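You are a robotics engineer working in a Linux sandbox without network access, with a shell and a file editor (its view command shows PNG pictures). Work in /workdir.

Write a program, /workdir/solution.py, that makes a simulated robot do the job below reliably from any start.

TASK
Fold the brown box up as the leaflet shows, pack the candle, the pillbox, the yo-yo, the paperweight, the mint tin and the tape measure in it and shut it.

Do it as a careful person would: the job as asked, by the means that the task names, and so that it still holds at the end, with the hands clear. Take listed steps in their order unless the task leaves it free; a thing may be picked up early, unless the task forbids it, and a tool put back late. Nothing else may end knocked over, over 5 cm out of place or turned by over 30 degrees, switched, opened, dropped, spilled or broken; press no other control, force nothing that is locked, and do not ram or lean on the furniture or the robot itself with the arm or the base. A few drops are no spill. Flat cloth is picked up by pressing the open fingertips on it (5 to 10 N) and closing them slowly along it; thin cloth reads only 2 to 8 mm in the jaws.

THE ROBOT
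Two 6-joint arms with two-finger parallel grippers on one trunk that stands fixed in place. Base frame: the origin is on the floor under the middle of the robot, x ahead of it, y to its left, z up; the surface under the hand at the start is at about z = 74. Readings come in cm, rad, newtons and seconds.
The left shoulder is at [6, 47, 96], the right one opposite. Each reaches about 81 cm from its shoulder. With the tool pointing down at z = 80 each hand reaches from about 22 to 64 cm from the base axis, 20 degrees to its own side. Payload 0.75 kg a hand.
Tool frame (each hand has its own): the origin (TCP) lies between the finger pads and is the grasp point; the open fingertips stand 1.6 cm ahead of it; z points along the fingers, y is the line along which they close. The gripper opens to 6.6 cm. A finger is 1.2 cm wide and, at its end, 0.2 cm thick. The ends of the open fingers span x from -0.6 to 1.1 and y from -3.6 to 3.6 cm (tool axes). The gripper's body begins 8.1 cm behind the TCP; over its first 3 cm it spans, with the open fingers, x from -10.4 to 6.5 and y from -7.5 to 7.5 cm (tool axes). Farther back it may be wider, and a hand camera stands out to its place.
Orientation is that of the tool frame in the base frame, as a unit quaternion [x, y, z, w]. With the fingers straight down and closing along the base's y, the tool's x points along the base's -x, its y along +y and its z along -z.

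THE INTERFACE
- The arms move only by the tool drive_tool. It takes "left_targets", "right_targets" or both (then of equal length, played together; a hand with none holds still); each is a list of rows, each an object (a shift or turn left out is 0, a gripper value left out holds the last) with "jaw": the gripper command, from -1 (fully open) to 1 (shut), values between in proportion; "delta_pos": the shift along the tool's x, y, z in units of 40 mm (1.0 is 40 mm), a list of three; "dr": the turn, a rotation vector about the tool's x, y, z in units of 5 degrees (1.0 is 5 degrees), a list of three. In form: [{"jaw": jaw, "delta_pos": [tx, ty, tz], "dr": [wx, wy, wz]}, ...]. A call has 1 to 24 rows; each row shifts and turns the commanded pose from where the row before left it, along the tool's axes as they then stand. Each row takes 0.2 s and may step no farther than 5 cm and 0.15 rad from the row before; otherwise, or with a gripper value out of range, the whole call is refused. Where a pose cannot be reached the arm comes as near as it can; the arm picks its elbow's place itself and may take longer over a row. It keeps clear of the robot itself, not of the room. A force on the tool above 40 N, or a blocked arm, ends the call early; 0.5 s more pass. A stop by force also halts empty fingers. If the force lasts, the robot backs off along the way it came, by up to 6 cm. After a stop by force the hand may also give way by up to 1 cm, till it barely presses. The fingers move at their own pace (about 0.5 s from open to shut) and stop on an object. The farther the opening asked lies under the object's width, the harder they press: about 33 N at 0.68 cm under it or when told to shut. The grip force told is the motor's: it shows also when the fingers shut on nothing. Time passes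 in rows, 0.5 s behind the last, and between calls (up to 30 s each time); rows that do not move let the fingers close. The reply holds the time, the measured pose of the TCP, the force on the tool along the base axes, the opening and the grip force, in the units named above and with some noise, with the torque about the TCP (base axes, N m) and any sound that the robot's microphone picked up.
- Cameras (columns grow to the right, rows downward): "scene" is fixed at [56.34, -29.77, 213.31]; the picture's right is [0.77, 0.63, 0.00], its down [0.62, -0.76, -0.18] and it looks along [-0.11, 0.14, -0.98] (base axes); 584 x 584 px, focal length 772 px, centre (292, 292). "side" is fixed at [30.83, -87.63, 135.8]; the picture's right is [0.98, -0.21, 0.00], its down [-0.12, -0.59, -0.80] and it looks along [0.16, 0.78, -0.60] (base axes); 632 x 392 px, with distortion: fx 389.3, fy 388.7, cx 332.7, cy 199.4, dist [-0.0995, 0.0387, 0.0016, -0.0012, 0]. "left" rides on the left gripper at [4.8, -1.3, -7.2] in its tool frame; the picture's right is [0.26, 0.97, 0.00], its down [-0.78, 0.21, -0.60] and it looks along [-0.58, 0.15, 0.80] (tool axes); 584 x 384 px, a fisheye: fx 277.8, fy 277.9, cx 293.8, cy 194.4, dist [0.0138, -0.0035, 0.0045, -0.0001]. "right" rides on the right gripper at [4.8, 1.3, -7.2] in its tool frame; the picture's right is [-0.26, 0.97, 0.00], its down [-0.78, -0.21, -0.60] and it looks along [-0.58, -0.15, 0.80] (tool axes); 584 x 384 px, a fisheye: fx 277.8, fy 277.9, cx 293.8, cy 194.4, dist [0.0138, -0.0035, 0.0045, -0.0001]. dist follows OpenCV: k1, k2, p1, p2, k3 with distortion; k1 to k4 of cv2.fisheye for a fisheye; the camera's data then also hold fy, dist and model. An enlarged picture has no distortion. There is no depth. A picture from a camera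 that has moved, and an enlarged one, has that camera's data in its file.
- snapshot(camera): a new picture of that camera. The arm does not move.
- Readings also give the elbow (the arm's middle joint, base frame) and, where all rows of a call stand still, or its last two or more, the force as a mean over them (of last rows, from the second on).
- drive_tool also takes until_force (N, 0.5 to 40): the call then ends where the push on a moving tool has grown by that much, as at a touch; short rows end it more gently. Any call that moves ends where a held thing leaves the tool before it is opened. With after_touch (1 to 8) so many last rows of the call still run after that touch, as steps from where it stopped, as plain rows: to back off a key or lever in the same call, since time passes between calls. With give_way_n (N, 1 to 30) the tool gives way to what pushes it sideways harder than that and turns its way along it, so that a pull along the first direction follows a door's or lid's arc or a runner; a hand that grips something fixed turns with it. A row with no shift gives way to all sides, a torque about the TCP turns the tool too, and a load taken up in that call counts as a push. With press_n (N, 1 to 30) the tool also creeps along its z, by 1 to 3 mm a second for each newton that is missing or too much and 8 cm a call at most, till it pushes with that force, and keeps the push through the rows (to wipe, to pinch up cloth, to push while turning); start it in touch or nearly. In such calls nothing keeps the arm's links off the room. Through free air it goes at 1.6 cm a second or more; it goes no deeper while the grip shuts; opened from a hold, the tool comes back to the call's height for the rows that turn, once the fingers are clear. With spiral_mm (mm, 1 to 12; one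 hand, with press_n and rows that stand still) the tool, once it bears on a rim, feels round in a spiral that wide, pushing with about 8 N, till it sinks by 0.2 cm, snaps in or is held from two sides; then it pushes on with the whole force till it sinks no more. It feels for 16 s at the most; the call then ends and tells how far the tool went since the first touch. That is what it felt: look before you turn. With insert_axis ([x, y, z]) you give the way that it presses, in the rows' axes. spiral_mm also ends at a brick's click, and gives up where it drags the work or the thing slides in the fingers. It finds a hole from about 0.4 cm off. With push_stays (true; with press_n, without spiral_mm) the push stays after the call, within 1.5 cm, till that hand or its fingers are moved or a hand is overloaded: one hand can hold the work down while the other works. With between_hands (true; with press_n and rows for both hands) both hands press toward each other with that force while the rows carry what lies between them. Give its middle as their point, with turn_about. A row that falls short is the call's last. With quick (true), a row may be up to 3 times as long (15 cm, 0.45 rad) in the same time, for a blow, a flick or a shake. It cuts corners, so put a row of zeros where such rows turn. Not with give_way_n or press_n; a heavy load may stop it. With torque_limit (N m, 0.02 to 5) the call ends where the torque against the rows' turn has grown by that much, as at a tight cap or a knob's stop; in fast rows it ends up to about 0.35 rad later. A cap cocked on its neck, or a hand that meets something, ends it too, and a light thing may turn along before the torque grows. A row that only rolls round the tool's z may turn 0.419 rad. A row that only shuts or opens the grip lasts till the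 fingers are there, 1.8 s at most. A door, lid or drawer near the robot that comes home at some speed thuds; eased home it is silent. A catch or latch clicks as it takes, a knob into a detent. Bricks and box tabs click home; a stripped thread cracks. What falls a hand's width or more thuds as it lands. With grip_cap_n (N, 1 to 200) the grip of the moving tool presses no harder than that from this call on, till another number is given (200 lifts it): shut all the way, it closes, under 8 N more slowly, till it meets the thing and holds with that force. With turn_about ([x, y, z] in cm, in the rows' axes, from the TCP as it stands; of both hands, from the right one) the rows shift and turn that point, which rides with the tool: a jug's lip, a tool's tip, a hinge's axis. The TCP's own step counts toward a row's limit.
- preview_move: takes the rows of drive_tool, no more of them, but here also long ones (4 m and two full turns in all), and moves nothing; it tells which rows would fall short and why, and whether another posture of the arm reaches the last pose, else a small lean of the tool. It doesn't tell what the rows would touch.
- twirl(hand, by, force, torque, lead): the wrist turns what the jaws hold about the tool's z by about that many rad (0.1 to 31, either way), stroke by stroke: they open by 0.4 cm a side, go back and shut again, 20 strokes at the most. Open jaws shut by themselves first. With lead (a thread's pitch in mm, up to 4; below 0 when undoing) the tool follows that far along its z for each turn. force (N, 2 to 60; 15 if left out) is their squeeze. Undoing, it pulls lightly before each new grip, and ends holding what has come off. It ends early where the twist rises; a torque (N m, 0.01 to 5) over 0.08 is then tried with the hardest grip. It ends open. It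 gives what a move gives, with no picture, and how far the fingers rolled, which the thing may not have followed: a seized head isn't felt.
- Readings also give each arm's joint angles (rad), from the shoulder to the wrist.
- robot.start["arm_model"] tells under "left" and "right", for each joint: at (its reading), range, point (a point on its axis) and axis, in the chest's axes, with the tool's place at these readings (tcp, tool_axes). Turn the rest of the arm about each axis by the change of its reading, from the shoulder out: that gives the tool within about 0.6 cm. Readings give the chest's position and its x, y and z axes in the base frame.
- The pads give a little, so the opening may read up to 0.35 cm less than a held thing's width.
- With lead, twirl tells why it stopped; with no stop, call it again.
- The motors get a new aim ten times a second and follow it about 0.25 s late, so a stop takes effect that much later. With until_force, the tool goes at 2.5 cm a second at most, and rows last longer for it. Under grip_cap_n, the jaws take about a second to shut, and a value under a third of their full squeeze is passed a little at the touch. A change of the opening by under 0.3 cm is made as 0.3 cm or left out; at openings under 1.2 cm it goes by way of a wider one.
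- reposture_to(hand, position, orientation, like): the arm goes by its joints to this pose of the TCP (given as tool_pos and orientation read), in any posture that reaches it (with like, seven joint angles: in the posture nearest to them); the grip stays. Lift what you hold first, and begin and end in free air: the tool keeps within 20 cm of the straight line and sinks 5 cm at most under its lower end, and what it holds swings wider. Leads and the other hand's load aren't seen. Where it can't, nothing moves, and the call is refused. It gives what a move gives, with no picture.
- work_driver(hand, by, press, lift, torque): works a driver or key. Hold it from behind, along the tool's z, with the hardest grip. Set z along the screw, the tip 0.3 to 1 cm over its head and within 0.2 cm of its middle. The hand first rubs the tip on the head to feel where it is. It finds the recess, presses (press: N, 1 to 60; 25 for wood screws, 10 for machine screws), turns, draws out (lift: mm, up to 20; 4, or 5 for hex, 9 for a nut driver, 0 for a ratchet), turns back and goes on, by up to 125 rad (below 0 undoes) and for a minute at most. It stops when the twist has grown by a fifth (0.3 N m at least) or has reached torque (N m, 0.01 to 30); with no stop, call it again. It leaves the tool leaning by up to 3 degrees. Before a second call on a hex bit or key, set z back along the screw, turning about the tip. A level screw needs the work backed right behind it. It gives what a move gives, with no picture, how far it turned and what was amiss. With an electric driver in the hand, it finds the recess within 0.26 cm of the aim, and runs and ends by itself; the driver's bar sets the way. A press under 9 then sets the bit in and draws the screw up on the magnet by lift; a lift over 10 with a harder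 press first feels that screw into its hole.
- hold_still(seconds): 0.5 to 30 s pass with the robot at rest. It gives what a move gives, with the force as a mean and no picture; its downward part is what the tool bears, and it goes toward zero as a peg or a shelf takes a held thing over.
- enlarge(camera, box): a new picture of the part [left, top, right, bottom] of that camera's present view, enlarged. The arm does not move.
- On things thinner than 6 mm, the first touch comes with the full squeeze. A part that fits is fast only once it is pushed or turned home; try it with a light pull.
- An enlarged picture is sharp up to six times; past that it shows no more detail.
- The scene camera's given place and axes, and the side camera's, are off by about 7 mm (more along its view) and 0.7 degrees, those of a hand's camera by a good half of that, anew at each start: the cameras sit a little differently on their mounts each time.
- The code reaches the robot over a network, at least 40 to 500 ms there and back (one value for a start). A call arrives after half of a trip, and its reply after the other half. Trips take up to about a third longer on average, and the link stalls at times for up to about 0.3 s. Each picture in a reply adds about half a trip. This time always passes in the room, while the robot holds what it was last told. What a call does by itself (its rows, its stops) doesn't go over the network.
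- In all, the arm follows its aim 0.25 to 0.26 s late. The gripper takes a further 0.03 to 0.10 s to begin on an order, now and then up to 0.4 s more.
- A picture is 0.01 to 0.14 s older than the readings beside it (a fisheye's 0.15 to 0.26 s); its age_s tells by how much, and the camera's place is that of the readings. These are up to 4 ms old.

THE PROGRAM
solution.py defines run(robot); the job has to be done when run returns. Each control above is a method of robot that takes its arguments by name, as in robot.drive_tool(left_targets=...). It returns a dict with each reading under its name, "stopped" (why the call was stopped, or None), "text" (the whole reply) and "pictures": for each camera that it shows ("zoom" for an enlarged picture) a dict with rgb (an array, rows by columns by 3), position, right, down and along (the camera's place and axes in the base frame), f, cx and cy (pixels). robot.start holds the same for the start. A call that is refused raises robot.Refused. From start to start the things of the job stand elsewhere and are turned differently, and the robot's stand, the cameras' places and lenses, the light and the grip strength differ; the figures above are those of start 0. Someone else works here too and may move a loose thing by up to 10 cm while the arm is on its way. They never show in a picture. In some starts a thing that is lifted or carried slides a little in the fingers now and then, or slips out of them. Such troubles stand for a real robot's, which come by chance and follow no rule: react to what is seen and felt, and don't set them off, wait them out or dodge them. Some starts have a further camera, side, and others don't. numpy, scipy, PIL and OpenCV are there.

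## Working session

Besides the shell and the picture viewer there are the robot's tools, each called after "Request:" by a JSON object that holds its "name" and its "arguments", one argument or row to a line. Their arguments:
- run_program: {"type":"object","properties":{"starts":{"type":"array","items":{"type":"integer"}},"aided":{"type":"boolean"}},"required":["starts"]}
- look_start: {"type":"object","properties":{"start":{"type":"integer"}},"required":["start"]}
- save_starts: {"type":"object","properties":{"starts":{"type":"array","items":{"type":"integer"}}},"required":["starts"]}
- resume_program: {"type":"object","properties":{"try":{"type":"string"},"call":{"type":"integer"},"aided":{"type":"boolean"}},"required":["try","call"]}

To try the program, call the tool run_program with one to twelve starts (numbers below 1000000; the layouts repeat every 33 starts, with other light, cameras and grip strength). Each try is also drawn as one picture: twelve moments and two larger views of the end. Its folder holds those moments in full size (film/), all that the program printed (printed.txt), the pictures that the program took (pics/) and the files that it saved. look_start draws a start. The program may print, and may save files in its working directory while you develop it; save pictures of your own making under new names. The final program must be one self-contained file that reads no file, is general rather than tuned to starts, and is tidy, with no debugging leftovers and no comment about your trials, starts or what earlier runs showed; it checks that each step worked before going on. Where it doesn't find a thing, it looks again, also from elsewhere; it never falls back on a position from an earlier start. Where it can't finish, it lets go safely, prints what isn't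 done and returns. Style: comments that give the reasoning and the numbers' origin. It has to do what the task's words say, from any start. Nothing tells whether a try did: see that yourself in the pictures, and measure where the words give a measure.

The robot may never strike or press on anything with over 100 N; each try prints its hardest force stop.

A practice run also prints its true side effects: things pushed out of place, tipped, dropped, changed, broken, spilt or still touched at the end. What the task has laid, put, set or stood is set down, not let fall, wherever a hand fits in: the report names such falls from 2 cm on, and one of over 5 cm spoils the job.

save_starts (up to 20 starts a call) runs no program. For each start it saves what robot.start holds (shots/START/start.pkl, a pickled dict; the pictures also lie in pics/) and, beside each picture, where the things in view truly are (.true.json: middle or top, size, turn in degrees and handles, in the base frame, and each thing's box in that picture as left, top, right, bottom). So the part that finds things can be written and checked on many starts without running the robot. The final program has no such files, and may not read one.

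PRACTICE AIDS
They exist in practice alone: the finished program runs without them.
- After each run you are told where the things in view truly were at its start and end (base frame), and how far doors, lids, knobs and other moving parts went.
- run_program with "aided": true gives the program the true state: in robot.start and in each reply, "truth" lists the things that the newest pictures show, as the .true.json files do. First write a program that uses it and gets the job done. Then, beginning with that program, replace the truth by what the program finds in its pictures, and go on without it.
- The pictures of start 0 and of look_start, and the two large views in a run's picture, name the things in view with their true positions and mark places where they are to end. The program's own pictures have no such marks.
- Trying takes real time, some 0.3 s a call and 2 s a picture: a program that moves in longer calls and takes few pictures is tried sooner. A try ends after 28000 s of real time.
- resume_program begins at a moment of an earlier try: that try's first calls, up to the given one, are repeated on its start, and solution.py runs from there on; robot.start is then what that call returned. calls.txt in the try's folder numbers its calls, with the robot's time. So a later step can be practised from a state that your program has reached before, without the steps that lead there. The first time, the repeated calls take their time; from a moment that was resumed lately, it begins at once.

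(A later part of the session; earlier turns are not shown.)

```bash
cd /workdir; cat w/kin.py w/lib1.py
```

```text
import numpy as np
from scipy.spatial.transform import Rotation as Rot
def rx(a): c,s=np.cos(a),np.sin(a); return np.array([[1,0,0],[0,c,-s],[0,s,c]])
def ry(a): c,s=np.cos(a),np.sin(a); return np.array([[c,0,s],[0,1,0],[-s,0,c]])
def rz(a): c,s=np.cos(a),np.sin(a); return np.array([[c,-s,0],[s,c,0],[0,0,1]])
SG={'right':1,'left':-1}
LIM=np.array([[-3.05,3.05],[-1.815,1.2217],[.035,3.1],[-3.05,3.05],[-1.83,2.199],[-3.05,3.05]])
def chain(h,q):
    s=SG[h]; p=np.array([6,-47.*s,96]); R=rz(s*q[0]); P=[p];A=[np.array([0,0,s])]
    P.append(p);A.append(R[:,1]); R=R@ry(q[1]); p=p+R@[6,0,30]
    P.append(p);A.append(R[:,1]); R=R@ry(q[2]); p=p+R@[0,0,30]
    P.append(p);A.append(s*R[:,2]); R=R@rz(s*q[3])
    P.append(p);A.append(R[:,1]); R=R@ry(q[4])
    P.append(p);A.append(s*R[:,2]); R=R@rz(s*q[5]); p=p+R@[0,0,19.97]
    return p,R,np.array(P),np.array(A)
def fk(h,q): return chain(h,q)[:2]
def jac(h,q):
    p,R,P,A=chain(h,q); return np.r_[np.cross(A,p-P).T,A.T]
def ik(h,p,R):
    s=SG[h]; w=p-R[:,2]*19.97-[6,-47.*s,96]; a=np.arctan2(w[1],w[0]); r=np.hypot(w[0],w[1]); d=np.hypot(r,w[2]); L=np.hypot(6,30)
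    if d>L+30: return None
    el=np.arccos((d*d-L*L-900)/(2*L*30)); up=np.arctan2(r,w[2])-np.arctan2(30*np.sin(el),L+30*np.cos(el)); o=np.arctan2(6,30)
    q1=up-o; q2=el+o; M=(rz(a)@ry(q1+q2)).T@R
    q4=np.arccos(np.clip(M[2,2],-1,1)); q3=np.arctan2(M[1,2],M[0,2]); q5=np.arctan2(M[2,1],-M[2,0])
    return np.array([s*a,q1,q2,s*q3,q4,s*q5])
def six(q): return np.array(q)[[0,1,3,4,5,6]]
import pickle
from scipy.optimize import least_squares
np.set_printoptions(precision=2,suppress=True,linewidth=200)
DOWN=np.diag([-1.,1,-1]); V=lambda *a: np.array(a,float)
def rotv(v): return Rot.from_rotvec(v).as_matrix()
def logm(R): return Rot.from_matrix(R).as_rotvec()
def unit(v): v=np.array(v,float); return v/np.linalg.norm(v)
def tool(z,y):
    z=unit(z); y=np.array(y,float); y=unit(y-z*(y@z)); return np.c_[np.cross(y,z),y,z]
def grav(h,q):
    p,R,P,A=chain(h,q); g=np.array([0,0,-9.81])
    masses=[(.8,P[1]+(P[2]-P[1])*.7,1),(.32,P[2]+(P[4]-P[2])*.35,2),(.41,P[2]+(P[4]-P[2])*.85,3),(.12,P[4]+R[:,2]*4.5,4),(.6,P[4]+R@[-1.2,0,9.5],5)]
    return np.array([sum(A[i]@np.cross((c-P[i])/100,m*g) for m,c,j in masses if j>=i) for i in range(6)])
def band(h,q):
    g=grav(h,q)
    mid=V(-.5,-3-2.6*(g[1]-6.6),-1,0,0,0)/1000; half=V(2,12.5,6,4,3,5)/1000
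    return mid,half
SOFT=V(6,2.5,2.5,10,14,40)/1000
def reach_ok(h,p,R,m=.05):
    q=ik(h,p,R); return q is not None and (q>LIM[:,0]+m).all() and (q<LIM[:,1]-m).all() and q[2]>.4
class Rob:
    def __init__(s,robot,state=None):
        s.robot=robot; s.r=robot.start; s.log=[]; s.truth={}; s.pics=[]; s.views=[]; s.said=set(); s.push={h:np.zeros(3) for h in SG}
        s.cmd={h:s.meas(h) for h in SG}; s.jaw={h:None for h in SG}
        s.off={h:np.zeros(6) for h in SG}; s.mount={h:np.zeros(6) for h in SG}; s.box=np.zeros(4); s.way={h:np.zeros(6) for h in SG}; s.bias={h:np.zeros(6) for h in SG}
        s.goal={h:s.pose(h) for h in SG}; s.ncall=0
        if state: s.__dict__.update(state)
        s.see(robot.start)
        for h in SG:
            if s.bias[h].ndim==1: s.bias[h]=np.zeros((2,6))
    def mark(s,name):
        st={k:getattr(s,k) for k in ('cmd','jaw','off','mount','box','way','bias','goal','views','truth','ncall','push')}
        pickle.dump(st,open(f'state_{name}.pkl','wb')); print('MARK',name,s.ncall)
    def see(s,r):
        for x in r.get('truth',[]): s.truth[x['name']]=x
    def meas(s,h): return np.array(s.r[h+'_tool_pos']),Rot.from_quat(s.r[h+'_orientation']).as_matrix()
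    def q(s,h): return six(s.r[h+'_joint angles'])
    def pose(s,h):
        q=s.q(h); p,R=fk(h,q+s.off[h]); return p+s.meas(h)[0]-fk(h,q)[0],R
    def Rb(s): return rz(s.box[3])
    def W(s,p,R=None):
        P=s.box[:3]+s.Rb()@np.array(p,float); return P if R is None else (P,s.Rb()@R)
    def B(s,p): return s.Rb().T@(p-s.box[:3])
    def truebox(s):
        t=s.truth['brown box']; return V(*t['centre'][:2],74,np.radians((t['yaw']+360)%360-180))
    def aims(s,h,poses):
        out=[]; qd=ik(h,*s.goal[h])
        for P,Q,*jaw in poses:
            q=ik(h,P,Q)
            if q is None: raise ValueError(f'{h} cannot reach {P}')
            if qd is not None: s.way[h]=np.clip(s.way[h]+(q-qd)/.002,-1,1)
            qd=q; s.goal[h]=(P,Q); mid,half=band(h,q)
            give=SOFT*(jac(h,q)[:3].T@s.push[h])/100
            s.way[h][1]=np.clip(s.way[h][1]+4*give[1]/half[1],-1,1) if abs(give[1])<half[1]/2 else np.sign(give[1])
            if jaw: s.jaw[h]=jaw[0]
            out.append((*fk(h,q-s.off[h]+mid+half*s.way[h]+s.bias[h].mean(0)+(s.bias[h][1]-s.bias[h][0])/2*s.way[h]+give),s.jaw[h]))
        return out
    def play(s,paths,**kw):
        aims={h:s.aims(h,v) for h,v in paths.items()}; rows={h:[] for h in paths}; k=3 if kw.get('quick') else 1
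        for j in range(len(next(iter(aims.values())))):
            n=max(int(max(np.linalg.norm(a[j][0]-s.cmd[h][0])/4.5,np.linalg.norm(logm(s.cmd[h][1].T@a[j][1]))/.148)/k)+1 for h,a in aims.items())
            for h,a in aims.items():
                P,Q,jaw=a[j]; p,R=s.cmd[h]; w=logm(R.T@Q)/n
                for m in range(n):
                    row={'delta_pos':list((R@rotv(w*m)).T@(P-p)/4/n),'dr':list(w/np.radians(5))}
                    if jaw is not None: row['jaw']=float(jaw)
                    rows[h].append(row)
                s.cmd[h]=(P,Q)
        for i in range(0,len(next(iter(rows.values()))),24):
            s.r=s.robot.drive_tool(**{h+'_targets':v[i:i+24] for h,v in rows.items()},**kw); s.see(s.r); s.ncall+=1
            s.log.append(dict(cmd=dict(s.cmd),goal=dict(s.goal),r={k:v for k,v in s.r.items() if k not in('truth','pictures')}))
            for l in s.r['text'].split('\n'):
                if l.strip() and not l.startswith(('left_','right_','time_s','chest','left joints','right joints')) and l not in s.said: print('  !',l[:230]); s.said.add(l if 'click' not in l and 'thud' not in l else '')
            if 'out of reach' in s.r['text']: raise ValueError('short')
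            if s.r['stopped']:
                print('STOP',s.r['stopped'])
                for h in paths: s.cmd[h]=s.meas(h); s.goal[h]=s.pose(h); s.push[h]=np.zeros(3)
                return False
        return True
    def move(s,goals,step=2.5,turn=.09,still=0,**kw):
        n=1
        for h,(P,Q) in goals.items():
            p,R=s.goal[h]; n=max(n,int(np.ceil(np.linalg.norm(P-p)/step)),int(np.ceil(np.linalg.norm(logm(R.T@Q))/turn)))
        paths={}
        for h,(P,Q) in goals.items():
            p,R=s.goal[h]; w=logm(R.T@Q)
            paths[h]=[(p+(np.array(P)-p)*k/n,R@rotv(w*k/n)) for k in list(range(1,n+1))+[n]*still]
        return s.play(paths,**kw)
    def jmove(s,goals,**kw):
        paths={}; n=1; qs={h:(ik(h,*s.goal[h]),ik(h,*g)) for h,g in goals.items()}
        for a,b in qs.values(): n=max(n,int(np.ceil(abs(b-a)[:3].sum()/.045)),int(np.ceil(abs(b-a).sum()/.11)))
        return s.play({h:[fk(h,a+(b-a)*k/n) for k in range(1,n+1)] for h,(a,b) in qs.items()},**kw)
    def press(s,h,N,n=2):
        F0=s.push[h]; ok=True
        s.push[h]=V(0,0,-N); return s.play({h:[s.goal[h]]*n})
    def bear(s,h,F):
        s.push[h]=V(0,0,-max(F-18,4)); s.play({h:[s.goal[h]]*2}); o=[s.r[h+'_ft_force'][2]]
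        for _ in range(3):
            e=F-s.r[h+'_ft_force'][2]
            if e<2.5: break
            s.push[h]=s.push[h]-V(0,0,min(e,15)*.9); s.play({h:[s.goal[h]]*2}); o.append(s.r[h+'_ft_force'][2])
        return f'bear{np.round(o)}:{-s.push[h][2]:.0f}'
    def err(s,h): return s.pose(h)[0]-s.goal[h][0]
    def settle(s,hands,tol=.08,n=5):
        for _ in range(n):
            todo=[h for h in hands if np.linalg.norm(s.err(h))>tol]
            if not todo: break
            for h in todo:
                e=ik(h,*s.goal[h])-ik(h,*s.pose(h)); big=abs(e)>V(1,1,1,3,3,6)/1000
                rev=big&(np.sign(e)!=np.sign(s.way[h]))
                s.way[h][rev]=np.sign(e[rev])*.6
                s.bias[h][(e>0).astype(int),np.arange(6)]+=np.where(big&~rev,e,0)
            s.play({h:[s.goal[h]] for h in todo})
    def grip(s,h,width,**kw):
        s.jaw[h]=float(np.clip(1-2*width/6.6,-1,1)); s.play({h:[s.goal[h]]*3},**kw)
    def pic(s,cam,box=None,tag=''):
        r=s.robot.snapshot(camera=cam) if box is None else s.robot.enlarge(camera=cam,box=[int(b) for b in box])
        s.see(r); p=r['pictures'][cam if box is None else 'zoom']; s.ncall+=1
        s.pics.append(dict(cam=cam,tag=tag,p=p,box=s.box.copy(),off=dict(s.off),mount=dict(s.mount),r={k:v for k,v in s.r.items() if k not in('truth','pictures')},truth=dict(s.truth)))
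        if tag: cv2.imwrite(f'p{len(s.pics):02d}_{tag}.png',p['rgb'][...,::-1])
        return p
    def zoom(s,cam,P,cm=12,tag='z'):
        c=Cam(s.cams[cam]); uv=c.project(P); r=max(cm/2*c.f/np.linalg.norm(P-c.pos),20); h,w=c.img.shape[:2]
        return s.pic(cam,[max(0,uv[0]-r*w/h),max(0,uv[1]-r),min(w,uv[0]+r*w/h),min(h,uv[1]+r)],tag)
    def save(s): pickle.dump(dict(log=s.log,pics=s.pics),open('log.pkl','wb'))
    def angles(s): return {n[10:].replace('right ','-').replace('left ','+'):x['now'] for n,x in s.truth.items() if 'now' in x and abs(x['now'])>.5}
    def tell(s,tag,h):
        t=s.truth['brown box']
        print(tag,'goal',s.B(s.goal[h][0]),'err',s.Rb().T@s.err(h),'F',s.r[h+'_ft_force'],'w',s.r[h+'_width'],s.r[h+'_finger_force'],s.angles(),t['centre'],t['yaw'],t.get('tilt'))
    # calibration
    def campose(s,h,q,cp,cR,off,mount):
        p0,R0=fk(h,q); p,R=fk(h,q+off); return p+R@(R0.T@(cp-p0)+mount[:3]),R@rotv(mount[3:])@R0.T@cR
    def look_flat(s,h):
        cam=Cam(s.pic(h)); q=s.q(h); pos,R=s.campose(h,q,cam.pos,cam.R,s.off[h],s.mount[h])
        pos,R,n,med,C=fit_flat(cam,s.B(pos),s.Rb().T@R)
        if n>60 and med<.4: s.views.append((h,q,cam.pos,cam.R,pos,R,np.linalg.cholesky(np.linalg.inv(C+np.diag([.06**2]*3+[.004**2]*3))).T))
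        return n,med
    def calibrate(s):
        b0=s.box.copy()
        def unpack(x): return {'right':x[:6],'left':x[6:12]},{'right':x[12:18],'left':x[18:24]},x[24:]
        def res(x):
            off,mount,box=unpack(x); Rb=rz(box[3]); o=[]
            for h,q,cp,cR,pos,R,Wt in s.views:
                p,Q=s.campose(h,q,cp,cR,off[h],mount[h]); o.append(Wt@np.r_[Rb.T@(p-box[:3])-pos,logm(Rb.T@Q@R.T)])
            return np.r_[np.ravel(o),x[:12]/np.tile([.015,.015,.015,.04,.04,.04],2),x[12:24]/np.tile([.7,.7,.7,.01,.01,.01],2),(box-b0)/[2,2,.02,.05]]
        r=least_squares(res,np.r_[s.off['right'],s.off['left'],s.mount['right'],s.mount['left'],s.box]); s.off,s.mount,s.box=unpack(r.x)
        return np.sqrt(np.mean(r.fun[:-28]**2))
```

```bash
cd /workdir; cat w/vis0.py w/vis1.py w/x.py w/p1.py
```

```text
import cv2
from scipy.ndimage import map_coordinates
CARD=.3
# name: parent, hinge point, hinge axis, half outline
def _mirror(pts): return [(-x,y) for x,y in pts[::-1]]
def _sym(pts): return pts+_mirror(pts)
def make_panels():
    P={}
    P['floor']=(None,None,None,_sym([(10.15,-8.65),(10.15,8.65)]))
    P['front']=('floor',(0,8.65),(1,0),_sym([(10.2,8.65),(10.33,9.25),(10.33,13.2)]))
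    P['top']=('front',(0,13.16),(1,0),_sym([(9.92,13.16),(9.92,13.83)]))
    P['inner']=('top',(0,13.83),(1,0),_sym([(9.92,13.83),(9.62,18.12),(7.37,18.12),(7.18,18.43),(4.08,18.43),(3.88,18.12)]))
    P['back']=('floor',(0,-8.65),(-1,0),_sym([(10.19,-13.3),(10.19,-8.65)]))
    P['lid']=('back',(0,-13.22),(-1,0),_sym([(9.83,-29.58),(9.83,-13.22)]))
    P['tuck']=('lid',(0,-29.5),(-1,0),_sym([(8.08,-33.24),(9.28,-29.5)]))
    for s,t in((1,'+'),(-1,'-')):
        f=(lambda p:p) if s>0 else _mirror
        P['side'+t]=('floor',(10.15*s,0),(0,-s),f([(10.15,-8.43),(14.7,-8.43),(14.7,8.39),(10.15,8.39)]))
        P['fear'+t]=('side'+t,(0,8.3),(1,0),f([(10.52,8.3),(14.51,8.3),(14.51,12.2),(13.52,14.17),(10.52,14.17)]))
        P['bear'+t]=('side'+t,(0,-8.3),(-1,0),f([(10.52,-8.3),(10.52,-13.63),(13.52,-13.63),(14.51,-11.62),(14.51,-8.3)]))
        P['wing'+t]=('lid',(9.66*s,0),(0,-s),f([(9.66,-13.8),(9.66,-28.95),(13.45,-27.45),(13.45,-17.93),(12.47,-16.05),(11.52,-14.78),(10.61,-14.08)]))
    return P
PANELS=make_panels()
SLOTS=[[(3.83,7.73),(3.83,8.2),(7.47,8.2),(7.47,7.73)],[(-7.47,7.73),(-7.47,8.2),(-3.83,8.2),(-3.83,7.73)]]
def panel_frames(ang):
    F={}
    for n,(par,pt,ax,_) in PANELS.items():
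        if par is None: F[n]=(np.eye(3),np.zeros(3)); continue
        c=np.array([*pt,CARD/2]); R=rotv(np.array([*ax,0.])*np.radians(ang.get(n,0.))); R0,t0=F[par]
        F[n]=(R0@R,t0+R0@(c-R@c))
    return F
def inside(poly,xy,margin=0):
    poly=np.asarray(poly); a=poly; b=np.roll(poly,-1,0); x=xy[:,None,0]; y=xy[:,None,1]
    c=((a[:,1]>y)!=(b[:,1]>y))&(x<(b[:,0]-a[:,0])*(y-a[:,1])/(b[:,1]-a[:,1]+1e-12)+a[:,0])
    return c.sum(1)%2==1
def edge_samples(step=.4):
    out=[]
    for n,(par,pt,ax,poly) in PANELS.items():
        for pl in [poly]+(SLOTS if n=='floor' else []):
            pl=np.array(pl,float)
            for a,b in zip(pl,np.roll(pl,-1,0)):
                L=np.linalg.norm(b-a)
                if L<.4: continue
                t=(b-a)/L; nr=np.array([t[1],-t[0]]); k=max(1,int((L-.3)/step))
                for u in (np.arange(k)+.5)/k:
                    p=a+t*(.15+u*(L-.3))
                    joined=any(inside(PANELS[m][3],(p+nr*.06)[None])[0] for m in PANELS if m!=n)
                    out.append((n,p,t,nr,joined))
    return dict(panel=np.array([o[0] for o in out]),p=np.array([o[1] for o in out]),t=np.array([o[2] for o in out]),n=np.array([o[3] for o in out]),crease=np.array([o[4] for o in out]))
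EDGES=edge_samples()
class Cam:
    def __init__(s,p):
        s.img=np.asarray(p['rgb']); s.pos=np.array(p['position'],float)
        u,_,v=np.linalg.svd(np.c_[p['right'],p['down'],p['along']]); s.R=u@v
        s.f=p['f']; s.fy=p.get('fy',s.f); s.cx=p['cx']; s.cy=p['cy']; s.model=p.get('model'); s.k=np.array(p.get('dist',[0]*5),float)
    def pix(s,X):
        x,y,z=X[...,0],X[...,1],X[...,2]
        if s.model=='fisheye':
            r=np.hypot(x,y)+1e-9; t=np.arctan2(r,z); t2=t*t; k=s.k
            d=t*(1+t2*(k[0]+t2*(k[1]+t2*(k[2]+t2*k[3]))))/r; a,b=x*d,y*d
        else:
            z=np.maximum(z,1e-3); a,b=x/z,y/z
            if s.model:
                k=s.k; r2=np.minimum(a*a+b*b,2); d=1+r2*(k[0]+r2*(k[1]+r2*k[4]))
                a,b=a*d+2*k[2]*a*b+k[3]*(r2+2*a*a),b*d+k[2]*(r2+2*b*b)+2*k[3]*a*b
        return np.stack([s.f*a+s.cx-.5,s.fy*b+s.cy-.5],-1)
    def project(s,P,pos=None,R=None):
        return s.pix((np.asarray(P)-(s.pos if pos is None else pos))@(s.R if R is None else R))
    def ray(s,uv):
        uv=np.asarray(uv,float); a=(uv[...,0]+.5-s.cx)/s.f; b=(uv[...,1]+.5-s.cy)/s.fy
        if s.model=='fisheye':
            d=np.hypot(a,b)+1e-9; t=d.copy(); k=s.k
            for _ in range(6): t2=t*t; t=d/(1+t2*(k[0]+t2*(k[1]+t2*(k[2]+t2*k[3]))))
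            return np.stack([np.sin(t)*a/d,np.sin(t)*b/d,np.cos(t)],-1)
        X=np.stack([a,b,np.ones_like(a)],-1)
        if s.model:
            for _ in range(8):
                e=(uv-s.pix(X))/[s.f,s.fy]; X[...,:2]+=e
        return X/np.linalg.norm(X,axis=-1,keepdims=True)
def fit_flat(cam,pos,R,dbg=None):
    img=cam.img.astype(np.float32); B=cv2.GaussianBlur(img[...,0]-img[...,2],(0,0),.8); G=img.mean(2)
    dark=cv2.morphologyEx((cv2.GaussianBlur(G,(0,0),1)<55).astype(np.uint8),cv2.MORPH_OPEN,np.ones((7,7),np.uint8)); dark=cv2.dilate(dark,np.ones((9,9),np.uint8))
    m=~EDGES['crease']; P=np.c_[EDGES['p'][m],np.full(m.sum(),CARD)]; T=np.c_[EDGES['t'][m],np.zeros(m.sum())]; N=np.c_[EDGES['n'][m],np.zeros(m.sum())]
    h,w=B.shape; p0,R0=pos,R
    for rad in (40,40,30,20,14,9,6,4,3,3,3):
        uv=cam.project(P,pos,R); t=cam.project(P+T*.01,pos,R)-uv; t/=np.linalg.norm(t,axis=1)[:,None]; n=np.c_[-t[:,1],t[:,0]]
        n*=np.sign(((cam.project(P+N*.01,pos,R)-uv)*n).sum(1))[:,None]
        ok=(uv[:,0]>2)&(uv[:,0]<w-3)&(uv[:,1]>2)&(uv[:,1]<h-3)&(((P-pos)@R)[:,2]>0)
        ds=np.arange(-rad-1,rad+1.1,.5); S=(uv[:,None]+n[:,None]*ds[None,:,None]).astype(np.float32)
        pr=cv2.remap(B,S[...,0],S[...,1],cv2.INTER_LINEAR,borderMode=cv2.BORDER_REPLICATE); dk=cv2.remap(dark,S[...,0],S[...,1],cv2.INTER_NEAREST,borderValue=1)
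        g=(pr[:,:-4]-pr[:,4:])*(dk[:,2:-2]==0); d=ds[2:-2]
        k=(np.minimum(g,25)*np.exp(-.5*(d/rad)**2)+g*.1).argmax(1); i=np.arange(len(k))
        ww=np.clip(g-g[i,k][:,None]*.5,0,None)*(abs(d[None]-d[k][:,None])<=2.5); off=(ww*d).sum(1)/(ww.sum(1)+1e-9); ok&=(g[i,k]>10)&(dk[i,k]==0)&(dk[i,k+4]==0)
        tgt=uv+n*off[:,None]
        for _ in range(3):
            f=lambda x:((cam.project(P[ok],pos+x[:3],rotv(x[3:])@R)-tgt[ok])*n[ok]).sum(1)
            r=f(np.zeros(6)); J=np.array([(f(e*1e-4)-r)/1e-4 for e in np.eye(6)]).T; sg=max(.4,rad/6); W=1/(1+(r/sg)**2)/sg**2/4
            Pr=np.diag([1,1,1,200,200,200.]); H=J.T@(J*W[:,None])+Pr
            x=-np.linalg.solve(H,J.T@(W*r)+Pr@np.r_[pos-p0,logm(R@R0.T)]); pos=pos+x[:3]; R=rotv(x[3:])@R
    if dbg is not None:
        for u,o in zip(cam.project(P,pos,R),ok): cv2.circle(dbg,(int(u[0]*16),int(u[1]*16)),12,(0,255,0) if o else (0,0,255),-1,shift=4)
    return pos,R,(abs(r)<1).sum(),np.median(abs(r)),np.linalg.inv(H)
UP=V(0,0,1); rad=np.radians; TIP=1.77
def load(robot,path):
    b=Rob(robot,pickle.load(open('/workdir/runs/'+path,'rb'))); b.cams=pickle.load(open('/workdir/shots/0/start.pkl','rb'))['pictures']; return b
def relocate(b,h,tag=''):
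    cam=Cam(b.pic(h,tag=tag)); pos0,R0=b.campose(h,b.q(h),cam.pos,cam.R,b.off[h],b.mount[h])
    t=b.truebox(); Rt=rz(t[3])
    pos,R,n,med,C=fit_flat(cam,Rt.T@(pos0-t[:3]),Rt.T@R0)
    p,Q=b.pose(h); tip=p+Q[:,2]*1.6; tv=pos+R@R0.T@(tip-pos0); M=R0@R.T; yaw=np.arctan2(M[1,0]-M[0,1],M[0,0]+M[1,1])
    b.box=np.r_[tip-rz(yaw)@tv,yaw]; b.tb=b.B(t[:3]); print('reloc',n,round(med,2),b.box[:3]-t[:3],np.degrees(yaw).round(1))
def retrue(b):
    b.box=b.truebox()+V(-.22,-.07,0,0); b.tb=b.B(b.truebox()[:3])
def jw(w): return float(np.clip(1-2*w/6.6,-1,1))
def ppose(b,I,o,phi,w,sg,jaw=None):
    phi=rad(phi); u=o*np.cos(phi)+UP*np.sin(phi); z=o*np.sin(phi)-UP*np.cos(phi)
    return b.W(I+u*w/2-z*TIP,tool(z,sg*u))+(() if jaw is None else (jw(jaw),))
def inner_tip(b,h,sg):
    p,R=b.pose(h); return b.B(p+R@V(0,-sg*b.r[h+'_width']/2,TIP))
def sweep(b,h,I,o,sg,a0,a1,w0,w1,jaw=None,turn=5,**kw):
    n=int(max(abs(a1-a0)/turn,abs(w1-w0)/.5,1)+.99)
    return b.play({h:[ppose(b,I,o,a0+(a1-a0)*k/n,w0+(w1-w0)*k/n,sg,w0+(w1-w0)*k/n if jaw is None else jaw) for k in range(1,n+1)]},**kw)
def brief(b,h,sg,tag):
    t=b.truth['brown box']; print(tag,'tip',inner_tip(b,h,sg),'Fz',b.r[h+'_ft_force'][2],'w',b.r[h+'_width'],b.r[h+'_finger_force'],b.angles(),b.B(V(*t['centre']))[:2])
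def gpose(b,C,o,th,r,sg,shift=0,jaw=None):
    t=rad(th); e=o*np.cos(t)+UP*np.sin(t); u=o*np.sin(t)-UP*np.cos(t)
    return b.W(C+e*(r+TIP)-u*shift,tool(-e,sg*u))+(() if jaw is None else (jw(jaw),))
def groll(b,h,C,o,r,sg,a0,a1,turn=5,**kw):
    n=int(abs(a1-a0)/turn+.99) or 1
    return b.play({h:[gpose(b,C,o,a0+(a1-a0)*k/n,r,sg) for k in range(1,n+1)]},**kw)
def drag(b,h,at,new,N=12):
    b.jaw[h]=-1; pose=lambda z:b.W(V(*at,z+TIP),DOWN)
    b.jmove({h:pose(3)}); b.move({h:pose(.3)},step=1); b.press(h,N); b.box=new.copy(); b.move({h:pose(.3)},step=1,turn=.04); b.tell('dragged',h); b.press(h,0); b.move({h:pose(3)})
def tips(b,h,sg):
    p,R=b.pose(h); w=b.r[h+'_width']; return [b.B(p+R@V(0,k*sg*w/2,TIP)) for k in(-1,1)]
def tt(b,h,sg,o,C,tag):
    i,e=tips(b,h,sg); t=b.B(b.truebox()[:3])-b.tb
    return f"{tag} in({(i-C)@o:.2f},{i[2]:.2f}) out({(e-C)@o:.2f},{e[2]:.2f}) box{t@o:.1f} F{b.r[h+'_ft_force'][2]:.0f} f{b.r[h+'_finger_force']}"
def opose(b,E,o,phi,w,sg,jaw=None):
    return ppose(b,E-(o*np.cos(rad(phi))+UP*np.sin(rad(phi)))*w,o,phi,w,sg,jaw)
def ang(b,name): return b.truth.get('brown box '+name,{}).get('now')
import builtins
_log=open('out.txt','w')
def print(*a): builtins.print(*a,file=_log,flush=True)
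deg=np.degrees
FL={'side+':('left side',V(10.15,0,.15),V(1,0,0),4.55),'side-':('right side',V(-10.15,0,.15),V(-1,0,0),4.55),
    'wing+':('left lid wing',V(9.66,-22.5,.15),V(1,0,0),3.79),'wing-':('right lid wing',V(-9.66,-22.5,.15),V(-1,0,0),3.79),
    'tuck':('lid flap',V(0,-29.5,.15),V(0,-1,0),3.74),'inner':('inner wall',V(0,13.5,.15),V(0,1,0),4.62),'front':('front wall',V(0,8.65,.15),V(0,1,0),4.6)}
LEAN=rad(6)
def follow(L,i,h,th):
    t=rad(th); x=L*np.cos(t)+.15*np.sin(t)+i; z=L*np.sin(t)-.15*np.cos(t)-.15
    d=np.sqrt(max(x*x+z*z-(h*np.cos(LEAN))**2,.01)); return deg(np.arctan2(z,x)-np.arctan2(h*np.cos(LEAN),d)),d-h*np.sin(LEAN)
def path_ok(h,poses,q4=.25):
    for P,R,*_ in poses:
        q=ik(h,P,R)
        if q is None or q[4]<q4 or (q<LIM[:,0]+.05).any() or (q>LIM[:,1]-.05).any() or q[2]<.35: return False
    return True
def fresh(b): b.pic('scene'); retrue(b)
def total(b,k):
    if k=='inner': return ang(b,'inner wall')+ang(b,'wall top')
    return ang(b,FL[k][0])
def up(b,h,z=9):
    p,R=b.goal[h]; b.move({h:(V(p[0],p[1],max(p[2],74+z)),R)})
def first(b,h,k,sg,inset=1.,cap=10,N=26,top=45,turn=8,quick=False):
    name,C,o,L=FL[k]; w=min(L+inset+1.1,6.6); b.jaw[h]=jw(w); E=C+o*(L+.45)-UP*.15
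    b.jmove({h:opose(b,E+UP*6,o,-6,w,sg)},grip_cap_n=200); fresh(b)
    b.move({h:opose(b,E+UP*.6,o,-6,w,sg)}); b.settle([h])
    b.move({h:opose(b,E-UP*.1,o,-6,w,sg)},step=.4)
    a0=-deg(.3/w)-.5; b.push[h]=-UP*5; b.move({h:opose(b,E,o,a0,w,sg)}); bb=b.bear(h,N)
    b.grip(h,0,grip_cap_n=cap); t0=tt(b,h,sg,o,C,bb); w1=b.r[h+'_width']
    I=E-o*(w1+w)/2+UP*.3; i=(C-I)@o
    while not path_ok(h,[ppose(b,I,o,top,w1,sg)]): top-=3
    n=int(np.ceil((top-a0)/turn)); A=np.linspace(a0,top,n+1)[1:]
    ok=b.play({h:[ppose(b,I+UP*.2*np.sin(rad(max(a,0))),o,a,w1,sg,0) for a in A]},**({'quick':True} if quick else {}))
    t1=tt(b,h,sg,o,C,f'roll{top}'); m=total(b,k)
    b.press(h,0); b.play({h:[ppose(b,I+UP*.3,o,top+(10-top)*j/4,w1+(6.6-w1)*j/4,sg,w1+(6.6-w1)*j/4) for j in range(1,5)]}); up(b,h); fresh(b)
    print(k,'first',t0,'|',t1,'ok',ok,'max',m,'rest',total(b,k))
def contact(L,i,th,phi):
    t=rad(th); a=rad(phi); u=V(np.cos(a),np.sin(a)); n=V(-u[1],u[0]); e=V(np.cos(t),np.sin(t)); A=V(.15*e[1]+i,-.15*e[0]-.15); E=A+L*e
    w=E@u-max(E@n,0)*np.tan(LEAN)
    if A@n<0 and e@n>1e-3: w=max(w if E@n>0 else 0,(A-e*(A@n)/(e@n))@u)
    return w,E@n
def lean(b,pose,t,I):
    P,R,*j=pose; c=b.W(I); Q=rotv(R[:,1]*rad(t)); return (c+Q@(P-c),Q@R,*j)
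def pinch(b,h,k,sg,cap=10,N=26,top=48,imax=3.9,th0=None,end=170,hold=False):
    name,C,o,L=FL[k]; fresh(b); th0=total(b,k) if th0 is None else th0; reach=L*np.cos(rad(th0))+.15*np.sin(rad(th0))
    i=min(imax,6.6-.5-reach); I=C-o*i+UP*.15; b.jaw[h]=-1
    for tl in (0,10,-10,18,-18):
        pp=lambda a,w,j=None,z=0:lean(b,ppose(b,I+UP*(z+.15*np.sin(rad(a))+.6*abs(np.sin(rad(tl)))),o,a,w,sg,j),tl*sg,I)
        if path_ok(h,[pp(a,w) for w in (1,5) for a in np.linspace(0,top,8)]): break
    hh=min(contact(L,i,th0,0)[1],2.2)/np.cos(LEAN); plan=[]; a=0
    for th in np.linspace(th0,end,int((end-th0)/5)+2):
        a=min(top,max(a,follow(L,i,hh,min(th,125))[0])); w=contact(L,i,th,a)[0]
        if w<.5 or a==top and th-a<42 and th<95: break
        plan.append((th,a,w))
    a0,w0=plan[0][1:]
    b.jmove({h:pp(a0,6.6,z=6)},grip_cap_n=200)
    b.move({h:pp(a0,6.6,z=.5)}); b.settle([h],.12,2)
    b.push[h]=-UP*5; b.move({h:pp(a0,6.6)}); bb=b.bear(h,N)
    b.play({h:[pp(a0,w,w-.8*j/3) for j,w in enumerate(np.linspace(6.6,w0,4)) if j]},grip_cap_n=cap); out=[tt(b,h,sg,o,C,f'{bb} grip{total(b,k):.0f}')]
    for j in range(1,len(plan),6):
        ok=b.play({h:[pp(a,w,max(w-(.8 if th<100 else .3),0)) for th,a,w in plan[j:j+6]]},grip_cap_n=cap if plan[j][0]<100 else 20); th,al,w=plan[j:j+6][-1]
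        out.append(f'{th:.0f}/{total(b,k):.0f} a{al:.0f} w{w:.1f}/{b.r[h+"_width"]} f{b.r[h+"_finger_force"]}')
        if not ok or b.r[h+'_width']>w+.4: break
    out.append(tt(b,h,sg,o,C,'end')); m=total(b,k); w=b.r[h+'_width']
    if not hold:
        b.press(h,0); b.play({h:[pp(al+(15-al)*j/8,w+(6.6-w)*j/8,w+(6.6-w)*j/8,.2) for j in range(1,9)]}); up(b,h); fresh(b)
    print(k,f'i{i:.1f} tl{tl}',' | '.join(out),'max',m,'rest',total(b,k))
def home(b,h,new=V(41,-17,74,0),at=(0,0),force=False):
    fresh(b)
    if not force and np.linalg.norm(b.box[:2]-new[:2])<1.5: return
    new=new.copy(); new[3]=b.box[3]; b.jaw[h]=-1; pose=lambda z:b.W(V(*at,z+TIP),DOWN)
    b.jmove({h:pose(8)}); b.move({h:pose(.3)},step=1.5); b.bear(h,22); b.box=new; b.move({h:pose(.3)},step=1,turn=.04); b.press(h,0); up(b,h); fresh(b); print('home',b.box)
def marked(b,name): b.mark(name)

def run(robot):
    try: main(robot)
    except Exception:
        import traceback; print(traceback.format_exc()[-700:])
```

```bash
cd /workdir; cat w/p2.py w/p3.py w/e9.py w/e2.py
```

```text
EAR={(1,1):'left front ear',(-1,1):'right front ear',(1,-1):'left back ear',(-1,-1):'right back ear'}
def allowed(b,h,poses):
    p,R=b.cmd[h]; rows=[]
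    for P,Q,*_ in poses:
        q=ik(h,P,Q); P,Q=fk(h,q-b.off[h]); rows.append({'delta_pos':list(R.T@(P-p)/4),'dr':list(logm(R.T@Q)/rad(5))}); p,R=P,Q
    r=b.robot.preview_move(**{h+'_targets':rows}); b.ncall+=1; return r['text']
def ear(b,h,sx,sy,N=21,P=(-2.5,2.2),L0=24):
    name=EAR[sx,sy]; fresh(b); sn='left side' if sx>0 else 'right side'; ts=ang(b,sn)
    C=V(10.15*sx,8.3*sy,.3); A=V(0,sy,0); Bv=V(-sx,0,0); I=C+A*P[0]+Bv*P[1]
    key=np.array([(-38,6,6.6,1),(-20,5,6.3,1),(0,4,5.3,.75),(18,4,3.9,.33),(33,4,2.5,0),(40,4,1.0,0)])
    plan=np.array([np.interp(np.linspace(0,5,21),np.arange(6),k) for k in key.T]).T
    def pp(j,sg,d=UP*0,w=None):
        az,ro,w0,tl=plan[j]; tl=tl*Ln; w=w or w0; J=I+d+UP*.5*np.sin(rad(tl)); return lean(b,ppose(b,J,A*np.cos(rad(az))+Bv*np.sin(rad(az)),ro,w,sg,w),tl*sg*sx*sy,J)
    best=None
    for Ln in range(L0,-1,-4):
        for sg in (1,-1):
            ps=[pp(j,sg) for j in range(21)]
            if path_ok(h,ps):
                q5=np.array([ik(h,*p[:2])[5] for p in ps]); c=abs(q5).max()+5*(abs(np.diff(q5)).max()>1)
                if best is None or c<best[0]: best=c,sg
        if best: break
    sg=best[1]; out=A*.3-Bv*1.1
    print('zdir',b.Rb().T@pp(0,sg)[1][:,2],'xdir',b.Rb().T@pp(0,sg)[1][:,0])
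    b.jaw[h]=-1; b.jmove({h:pp(0,sg,out+UP*7)[:2]},grip_cap_n=200); b.move({h:pp(0,sg,out+UP*.6)[:2]}); b.move({h:pp(0,sg,UP*.5)[:2]},step=.6); b.settle([h],.15,2)
    b.push[h]=-UP*5; b.move({h:pp(0,sg)[:2]}); L=[b.bear(h,N)]
    for j in range(1,21,4):
        ok=b.play({h:[pp(k,sg) for k in range(j,j+4)]},grip_cap_n=8); t=b.truebox()
        L.append(f"{ang(b,name):.0f} s{ang(b,sn):.0f} w{plan[j+3,2]:.1f}/{b.r[h+'_width']} f{b.r[h+'_finger_force']} F{b.r[h+'_ft_force'][2]:.0f} box{b.B(t[:3])[:2].round(1)}{deg(t[3]-b.box[3]):.0f}")
        if not ok or b.r[h+'_width']>plan[j+3,2]+.5: break
    b.play({h:[pp(j+3-m,sg,w=min(6.6,plan[j+3,2]+m*1.)) for m in range(1,5)]}); b.press(h,0); up(b,h); fresh(b)
    print(name,'sg',sg,'lean',Ln,' | '.join(L),'rest',ang(b,name),'side',ts,ang(b,sn))
def carry(b,h,new,sx=1):
    fresh(b); ts=ang(b,'left side' if sx>0 else 'right side'); C=V(10.15*sx,0,.15); o=V(sx,0,0); sg=-sx
    G=C+(o*np.cos(rad(ts))+UP*np.sin(rad(ts)))*2.5; R=tool(-UP,sg*o); pose=lambda z:b.W(G+UP*(TIP+z),R)
    b.jaw[h]=jw(3.5); b.jmove({h:pose(5)},grip_cap_n=200); b.move({h:pose(0)}); b.grip(h,0); b.box=new.copy(); b.move({h:pose(0)},step=1,turn=.04); b.settle([h],.15,2); b.grip(h,3.5); up(b,h); fresh(b); print('carry',b.box)
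def profile(a):
    t=np.radians(np.cumsum(a)); return np.cumsum(np.r_[[[0,0]],np.c_[np.cos(t),np.sin(t)]*V(4.51,.67,4.29)[:,None]],0),t
def wall_up(b,h,sg=1,N=22,cap=10,top=48,x=0):
    fresh(b); a0=chain3(b); C=V(x,8.65,.15); o=V(0,1,0)
    def geo(al,phi,i):
        p,t=profile([al,a0[1],a0[2]]); n=np.c_[np.sin(t),-np.cos(t)]*.15; pts=np.r_[p[1:]+n,p[1:3]+n[1:]]+[i,-.15]
        u=V(np.cos(rad(phi)),np.sin(rad(phi))); hh=pts@V(-u[1],u[0]); w=pts@u-hh*np.tan(LEAN); k=np.argmax(np.where(hh>0,w,-9)); return w[k],hh[k]
    i=min(3,6.6-.45-geo(a0[0],0,0)[0]); I=C-o*i+UP*.15; b.jaw[h]=-1
    h0=min(profile(a0)[0][1,1]+.2,2.2); plan=[]; a=0
    for th in np.linspace(a0[0],92,int((92-a0[0])/5)+2):
        a=min(top,max(a,follow(4.9,i,h0,th)[0]+3)) if plan else 0; w=geo(th,a,i)[0]
        if a==top and th-a<38: break
        plan.append((th,a,w))
    pp=lambda a,w,j=None,z=0:ppose(b,I+UP*(z+.15*np.sin(rad(a))),o,a,w,sg,j)
    b.jmove({h:pp(0,6.6,z=9)},grip_cap_n=200); b.move({h:pp(0,6.6,z=.5)}); b.settle([h],.12,2)
    b.push[h]=-UP*5; b.move({h:pp(0,6.6)}); out=[b.bear(h,N)]
    b.play({h:[pp(0,w,w-.8*j/3) for j,w in enumerate(np.linspace(6.6,plan[0][2],4)) if j]},grip_cap_n=cap)
    for j in range(1,len(plan),5):
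        ok=b.play({h:[pp(a,w,w-.8) for th,a,w in plan[j:j+5]]}); th,al,w=plan[j:j+5][-1]
        out.append(f'{th:.0f}/{chain3(b).round()} a{al:.0f} w{w:.1f}/{b.r[h+"_width"]} f{b.r[h+"_finger_force"]}')
        if not ok: break
    b.zoom('side',b.W(V(0,8,3)),20,'w'); w=b.r[h+'_width']
    b.play({h:[pp(al+(10-al)*j/8,w+(6.6-w)*min(j/3,1),w+(6.6-w)*min(j/3,1)) for j in range(1,9)]}); b.press(h,0); up(b,h,12); fresh(b)
    print(f'wall i{i:.1f}',' | '.join(out),'rest',chain3(b),b.angles())
def chain3(b): return np.array([ang(b,n) for n in('front wall','wall top','inner wall')])


def easy(h,pose,c,q1=1.16):
    P,R,*j=pose; d=unit(V(*(P-V(6,-47*SG[h],0))[:2],0)); ax=np.cross(d,UP)
    for t in range(0,50):
        Q=rotv(ax*rad(t)); q=ik(h,c+Q@(P-c),Q@R)
        if q is not None and q[2]>.5 and q[1]<q1: break
    return (c+Q@(P-c),Q@R,*j)
def pin(b,at,F=24,tilt=20):
    h='right'; z=V(0,np.sin(rad(tilt)),-np.cos(rad(tilt))); R=tool(z,V(1,0,0)); p=lambda dz:b.W(V(*at,dz)-z*TIP,R)
    b.jaw[h]=jw(4); b.jmove({h:p(8)},grip_cap_n=200); b.move({h:p(.3)},step=1.5); print('pin',R[:,0],b.bear(h,F))
def st(b,tag,C,k):
    t=b.truebox(); a=b.angles(); h='left'
    print(tag,(tips(b,h,1)[k]-C)[1:].round(1),chain3(b).round(),'ears',a.get('-front ear'),a.get('+front ear'),'sides',a.get('-side'),a.get('+side'),'box',b.B(t[:3])[:2].round(1),round(deg(t[3]-b.box[3])),'w',b.r[h+'_width'],b.r[h+'_finger_force'],'tilt',round(deg(np.arccos(-b.pose(h)[1][2,2]))),b.r[h+'_ft_force'])
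def stroke1(b,x=0):
    h='left'; C=V(x,8.65,.15); o=V(0,1,0); p,t=profile(chain3(b)); w=5.5
    L=lambda y,z,phi:easy(h,opose(b,C+V(0,y,z),o,phi,w,1),b.W(C+V(0,y,z)))
    b.jaw[h]=jw(w); y0=p[3,0]+.7; b.jmove({h:L(y0+3,9,-35)}); b.move({h:L(y0+1.5,2.5,-40)}); b.move({h:L(y0,.5,-40)}); b.settle([h]); st(b,'at',C,1)
    path=[(8.2,.5,-40),(7.9,1.6,-40)]+[(7.8*np.cos(rad(t)),7.8*np.sin(rad(t)),-40+(t-22)*.33) for t in range(22,107,14)]
    for k,(y,z,phi) in enumerate(path):
        b.move({h:L(y,z,phi)},step=.7); st(b,f'{y:.1f},{z:.1f}',C,1)
        if k in(3,8): b.pic('scene',[200,170,380,350],'f')
    b.move({h:L(3,7.8,-25)}); b.move({h:L(6,7.5,-25)}); b.move({h:L(8,12,-15)}); st(b,'rest',C,1)
def hold_side(b,sx=-1,y=-4,new=None):
    h='right'; ts=ang(b,'left side' if sx>0 else 'right side'); C=V(10.15*sx,y,.15); o=V(sx,0,0)
    R=tool(-UP,V(1,0,0)); pose=lambda z,t=ts:b.W(C+(o*np.cos(rad(t))+UP*np.sin(rad(t)))*1.8+UP*(TIP+z),R)
    b.jaw[h]=jw(3.5); b.jmove({h:pose(5)},grip_cap_n=200); b.move({h:pose(0)}); b.settle([h],.15,2); b.grip(h,0)
    if new is not None: b.box=new.copy()
    b.move({h:pose(0,90)},step=1,turn=.04); b.settle([h],.15,2); b.press(h,4); fresh(b); print('hold',b.box,b.angles())
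def stroke2(b,x=-2):
    h='left'; C=V(x,8.65,.15); o=V(0,1,0); p,t=profile(chain3(b))
    L=lambda y,z,w:easy(h,ppose(b,C+V(0,y,z),o,0,w,1),b.W(C+V(0,y,z)))
    y0=p[3,0]+1.6; z0=p[3,1]-1.2; b.jaw[h]=jw(4); b.jmove({h:L(y0,z0+5,4)}); b.move({h:L(y0,z0,4)}); b.settle([h],.2,2); st(b,'at',C,0)
    path=[(3.5,6.7,4,0),(1.5,7.3,4,0),(-.5,7.4,4,0),(-2,7.1,4.3,0),(-3.1,6.1,4.8,0),(-3.5,4.8,5.2,0),(-3.5,3.4,5.2,0),(-3.1,2.4,4.4,0),(-2.9,2.2,3.4,0),(-2.5,1.8,2.8,0),(-2.4,.9,2.7,0),(-2.4,0,2.7,0),(-1.9,0,1.9,0),(-1.4,0,1.1,0),(-.8,0,.3,0)]
    for k,(y,z,w,se) in enumerate(path):
        b.push[h]=V(0,-1.5,0) if k<3 else V(0,-1,-3) if k<5 else V(0,0,-3)
        b.jaw[h]=jw(w); b.move({h:L(y,z,max(w,.97))},step=.6)
        if k==8: b.push['right']=V(0,0,0); b.grip('right',4)
        st(b,f'{y:.1f},{z:.1f}',C,0)
        if k in(11,): b.pic(h,tag='s')
    b.push[h]=V(0,0,0); b.grip(h,0); st(b,'grip',C,0); b.grip(h,3.5); st(b,'open',C,0); up(b,h,9); st(b,'up',C,0); fresh(b); b.mark('rolled'); b.pic(h,tag='s')
    b.jaw[h]=1; b.move({h:L(-.5,6,0)}); b.settle([h],.1,2); b.move({h:L(-.5,4.8,0)},step=.5)
    for F in(18,24,30): print(b.bear(h,F)); st(b,'pressed',C,0)
    b.press(h,0); up(b,h,10); st(b,'up',C,0); b.grip('right',3.5); up(b,'right',10)
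    b.pic('scene',[200,170,380,350],'f'); b.mark('seated')
def rest4(b): return {k:v for k,v in b.angles().items() if 'front' not in k and k not in('wall top','inner wall')}
def lpin(b,at,F=22):
    h='left'; R=tool(-UP,V(-1,0,0)); p=lambda dz:easy(h,b.W(V(*at,dz+TIP),R),b.W(V(*at,dz)),1.08)
    b.jaw[h]=jw(3); b.jmove({h:p(9)},grip_cap_n=200); b.move({h:p(.4)},step=1.5); print('lpin',p(0)[1][:,0],b.bear(h,F))
def lidpt(s,be,ga,n=0):
    a,c=rad(be),rad(be+ga); y=-8.65-4.57*np.cos(a)-s*np.cos(c)-n*np.sin(c); z=.15+4.57*np.sin(a)+s*np.sin(c)-n*np.cos(c); return V(0,y,z)
def pusher(b,P,pitch):
    p=rad(pitch); z=V(0,np.sin(p),-np.cos(p)); R=tool(z,V(1,0,0)); return b.W(P-z*TIP-R[:,0]*.3,R)
def back_up(b,top=55):
    h='right'; fresh(b); lpin(b,(-3,3)); H=V(0,-8.65,.15); G=V(0,-29.4,1.8)
    def pose(be,dz=0):
        Q=rx(-rad(be)); z=Q@rx(-rad(5))@-UP; return b.W(H+Q@(G-H)-z*(TIP+dz),tool(z,V(0,1,0)))
    print('q',[ik(h,*pose(a)).round(2) for a in(0,25,top)],pose(0)[1][:,0])
    b.jaw[h]=jw(3); b.jmove({h:pose(0,7)}); b.move({h:pose(0)}); b.settle([h],.15,2); b.grip(h,0,grip_cap_n=12)
    for a in range(0,top-5,28):
        b.play({h:[pose(x) for x in np.linspace(a,min(a+28,top),8)[1:]]}); b.pic('scene'); t=b.truebox(); print(a+28,rest4(b),b.B(t[:3]).round(1),b.r[h+'_width'])
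    b.play({h:[pose(x) for x in np.linspace(top,27,7)[1:]]}); b.grip(h,3,grip_cap_n=200); b.move({h:pose(27,6)}); b.pic('scene'); print('rest',rest4(b)); b.mark('lifted')
    be=ang(b,'back wall'); b.jaw[h]=jw(4); E=lidpt(16.3,be,0)
    b.jmove({h:pusher(b,E+V(0,-5,5),55)}); b.move({h:pusher(b,E+V(0,-3,-3),60)}); b.move({h:pusher(b,E+V(0,.7,-3),60)})
    for a in (be+5,45,60,75,88):
        b.move({h:pusher(b,lidpt(13,a,0,.5),60 if a<70 else 50)},step=1.5); b.pic('scene'); print(a,rest4(b))
    b.pic('side',tag='b')
    for a in (70,50,38): b.move({h:pusher(b,lidpt(13,a,0,.5),60)})
    b.move({h:pusher(b,lidpt(13,38,0,.5)+V(0,-7,0),55)}); b.move({h:pusher(b,lidpt(13,38,0,.5)+V(0,-8,10),20)})
    b.press('left',0); up(b,'left',12); fresh(b); print('rest',rest4(b))
ITEMS=('candle','pillbox','yo-yo','paperweight','mint tin','tape measure')
def hand_at(P,c,pitch):
    z=rotv(c*rad(pitch))@-UP; R=tool(z,c); return P-z*TIP+UP*.6*abs(np.sin(rad(pitch))),R
def transfer(b,h,name,P,yaw):
    b.pic('scene'); t=b.truth[name]; A=V(*t['centre'][:2],t['foot_top_z'][0]+.3); sz=t['size']; a0=rad(t['yaw'])+(0 if sz[0]<=sz[1] else np.pi/2); w=min(sz[:2])
    rnd=sz[0]==sz[1]; best=None
    for pitch in (0,8,-8,15,-15,22,-22):
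        for a in (np.arange(12)*np.pi/6 if rnd else a0+V(0,np.pi)):
            for e in (yaw,yaw+np.pi):
                ps=[hand_at(Q+UP*dz,V(np.cos(x),np.sin(x),0),pitch) for Q,x in((A,a),(P,e)) for dz in(0,7)]
                if path_ok(h,ps):
                    c=abs(pitch)/10+sum(abs(ik(h,*p)[5]) for p in ps)/4
                    if best is None or c<best[0]: best=c,ps,pitch
    if best is None: return False
    a,a1,p,p1=best[1]; b.jaw[h]=-1; b.jmove({h:a1},grip_cap_n=200); b.move({h:(a[0]+UP*2.5,a[1])}); b.settle([h],.12,2); b.move({h:a}); b.grip(h,0,grip_cap_n=15); w1=b.r[h+'_width']
    b.move({h:a1}); b.jmove({h:p1}); b.move({h:(p[0]+UP*1.5,p[1])}); b.settle([h],.12,2); b.move({h:(p[0]-UP*.1,p[1])},step=.6); e=b.err(h); b.grip(h,min(w1+.9,6.6),grip_cap_n=200); b.move({h:p1}); b.pic('scene')
    print(name,h,'pitch',best[2],'w',w,w1,'err',e,'at',b.B(V(*b.truth[name]['centre'])),'want',b.B(P)); return True
def main(robot):
    b=load(robot,'036_start0/state_seated.pkl'); up(b,'left',14); b.jmove({'right':(V(45,-28,92),tool(-UP,V(-1,0,0)))}); back_up(b); b.mark('back')
    b.jmove({'left':(V(35,20,92),DOWN)})
    h='right'; R=tool(-UP,V(-1,0,0)); pose=lambda z:b.W(V(10.15,2,2.6+TIP+z),R)
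    b.jaw[h]=jw(3); b.jmove({h:pose(12)}); b.move({h:pose(0)}); b.grip(h,0); b.box=V(33,-2.5,74,0); b.move({h:pose(0)},step=1); b.grip(h,3); b.move({h:pose(14)}); b.jmove({h:(V(45,-25,102),DOWN)}); fresh(b); print(b.box)
    for n,c in zip(('mint tin','pillbox','paperweight','tape measure','candle','yo-yo'),((5.7,-3.9),(0,-3.9),(-5.7,-3.9),(5.7,2.9),(0,2.9),(-5.7,2.9))):
        if not transfer(b,'left',n,b.W(V(*c,.6)),b.box[3]+np.pi/2): print('no reach',n)
    b.jmove({'left':(V(35,20,92),DOWN)}); fresh(b); b.mark('packed'); b.zoom('scene',b.W(V(0,-5,0)),36,'p')
def aimcam(h,p,tgt,roll):
    pass
def run(robot):
    b=Rob(robot); b.box=b.truebox(); b.cams=robot.start['pictures']
    b.jaw={'left':-1,'right':-1}
    b.jmove({'left':(V(32,30.,98),DOWN)})
    for h,L in (('right',[((36,-15,92),0,(0,0)),((38,-20,86),-1.2,(0,0)),((44,-10,85),-.6,(.4,.2)),((42,-18,85),1.2,(.3,-.3)),((46,-8,86),2.2,(-.1,.4)),((36,-8,84),1.0,(-.3,.2)),((36,-25,84),.2,(.2,-.4)),((48,-20,84),2.4,(.4,0))]),
                ('left',[((38,8,92),0,(0,-.2)),((40,2,86),-1.0,(.2,-.3)),((42,-4,86),-.6,(.4,-.5)),((38,4,85),-2.2,(.3,-.1)),((40,-6,86),-1.6,(.1,-.6)),((34,0,85),.6,(-.1,-.4)),((44,4,85),1.2,(.4,-.3)),((46,2,85),-2.4,(.5,-.3))])):
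        for p,roll,(tx,ty) in L:
            R=rotv(V(ty,-tx,0))@rz(roll)@DOWN
            if not reach_ok(h,V(*p),R): print('skip',p); continue
            b.jmove({h:(V(*p),R)}); e0=b.err(h); b.settle([h]); n,med=b.look_flat(h); e1=b.err(h); rms=b.calibrate()
            print(h,e0,e1,'bias',b.bias[h]*1000,n,round(med,2),'rms %.2f'%rms,np.degrees(b.off[h]),b.mount[h][:3],b.box[:3],np.degrees(b.box[3]).round(2))
            b.goal[h]=b.pose(h); b.bias[h]*=.5
        if h=='right': b.jmove({h:(V(34,-36,92),DOWN)})
    b.jmove({'left':(V(34,20,92),DOWN)})
    b.mark('cal')
    h='right'
    b.jmove({h:(V(36,-30,86),DOWN)}); b.zoom('side',b.pose(h)[0]+[0,0,3],13,'f')
    b.jmove({h:(V(36,-30,86),rz(1.4)@DOWN)}); b.zoom('side',b.pose(h)[0]+[0,0,3],13,'f')
    b.grip(h,0); b.zoom('side',b.pose(h)[0]+[0,0,3],13,'f'); b.zoom('side',b.pose(h)[0]+[0,0,8],30,'f'); b.pic(h,tag='f'); b.pic(h,[230,90,370,230],tag='f')
    b.save()
```

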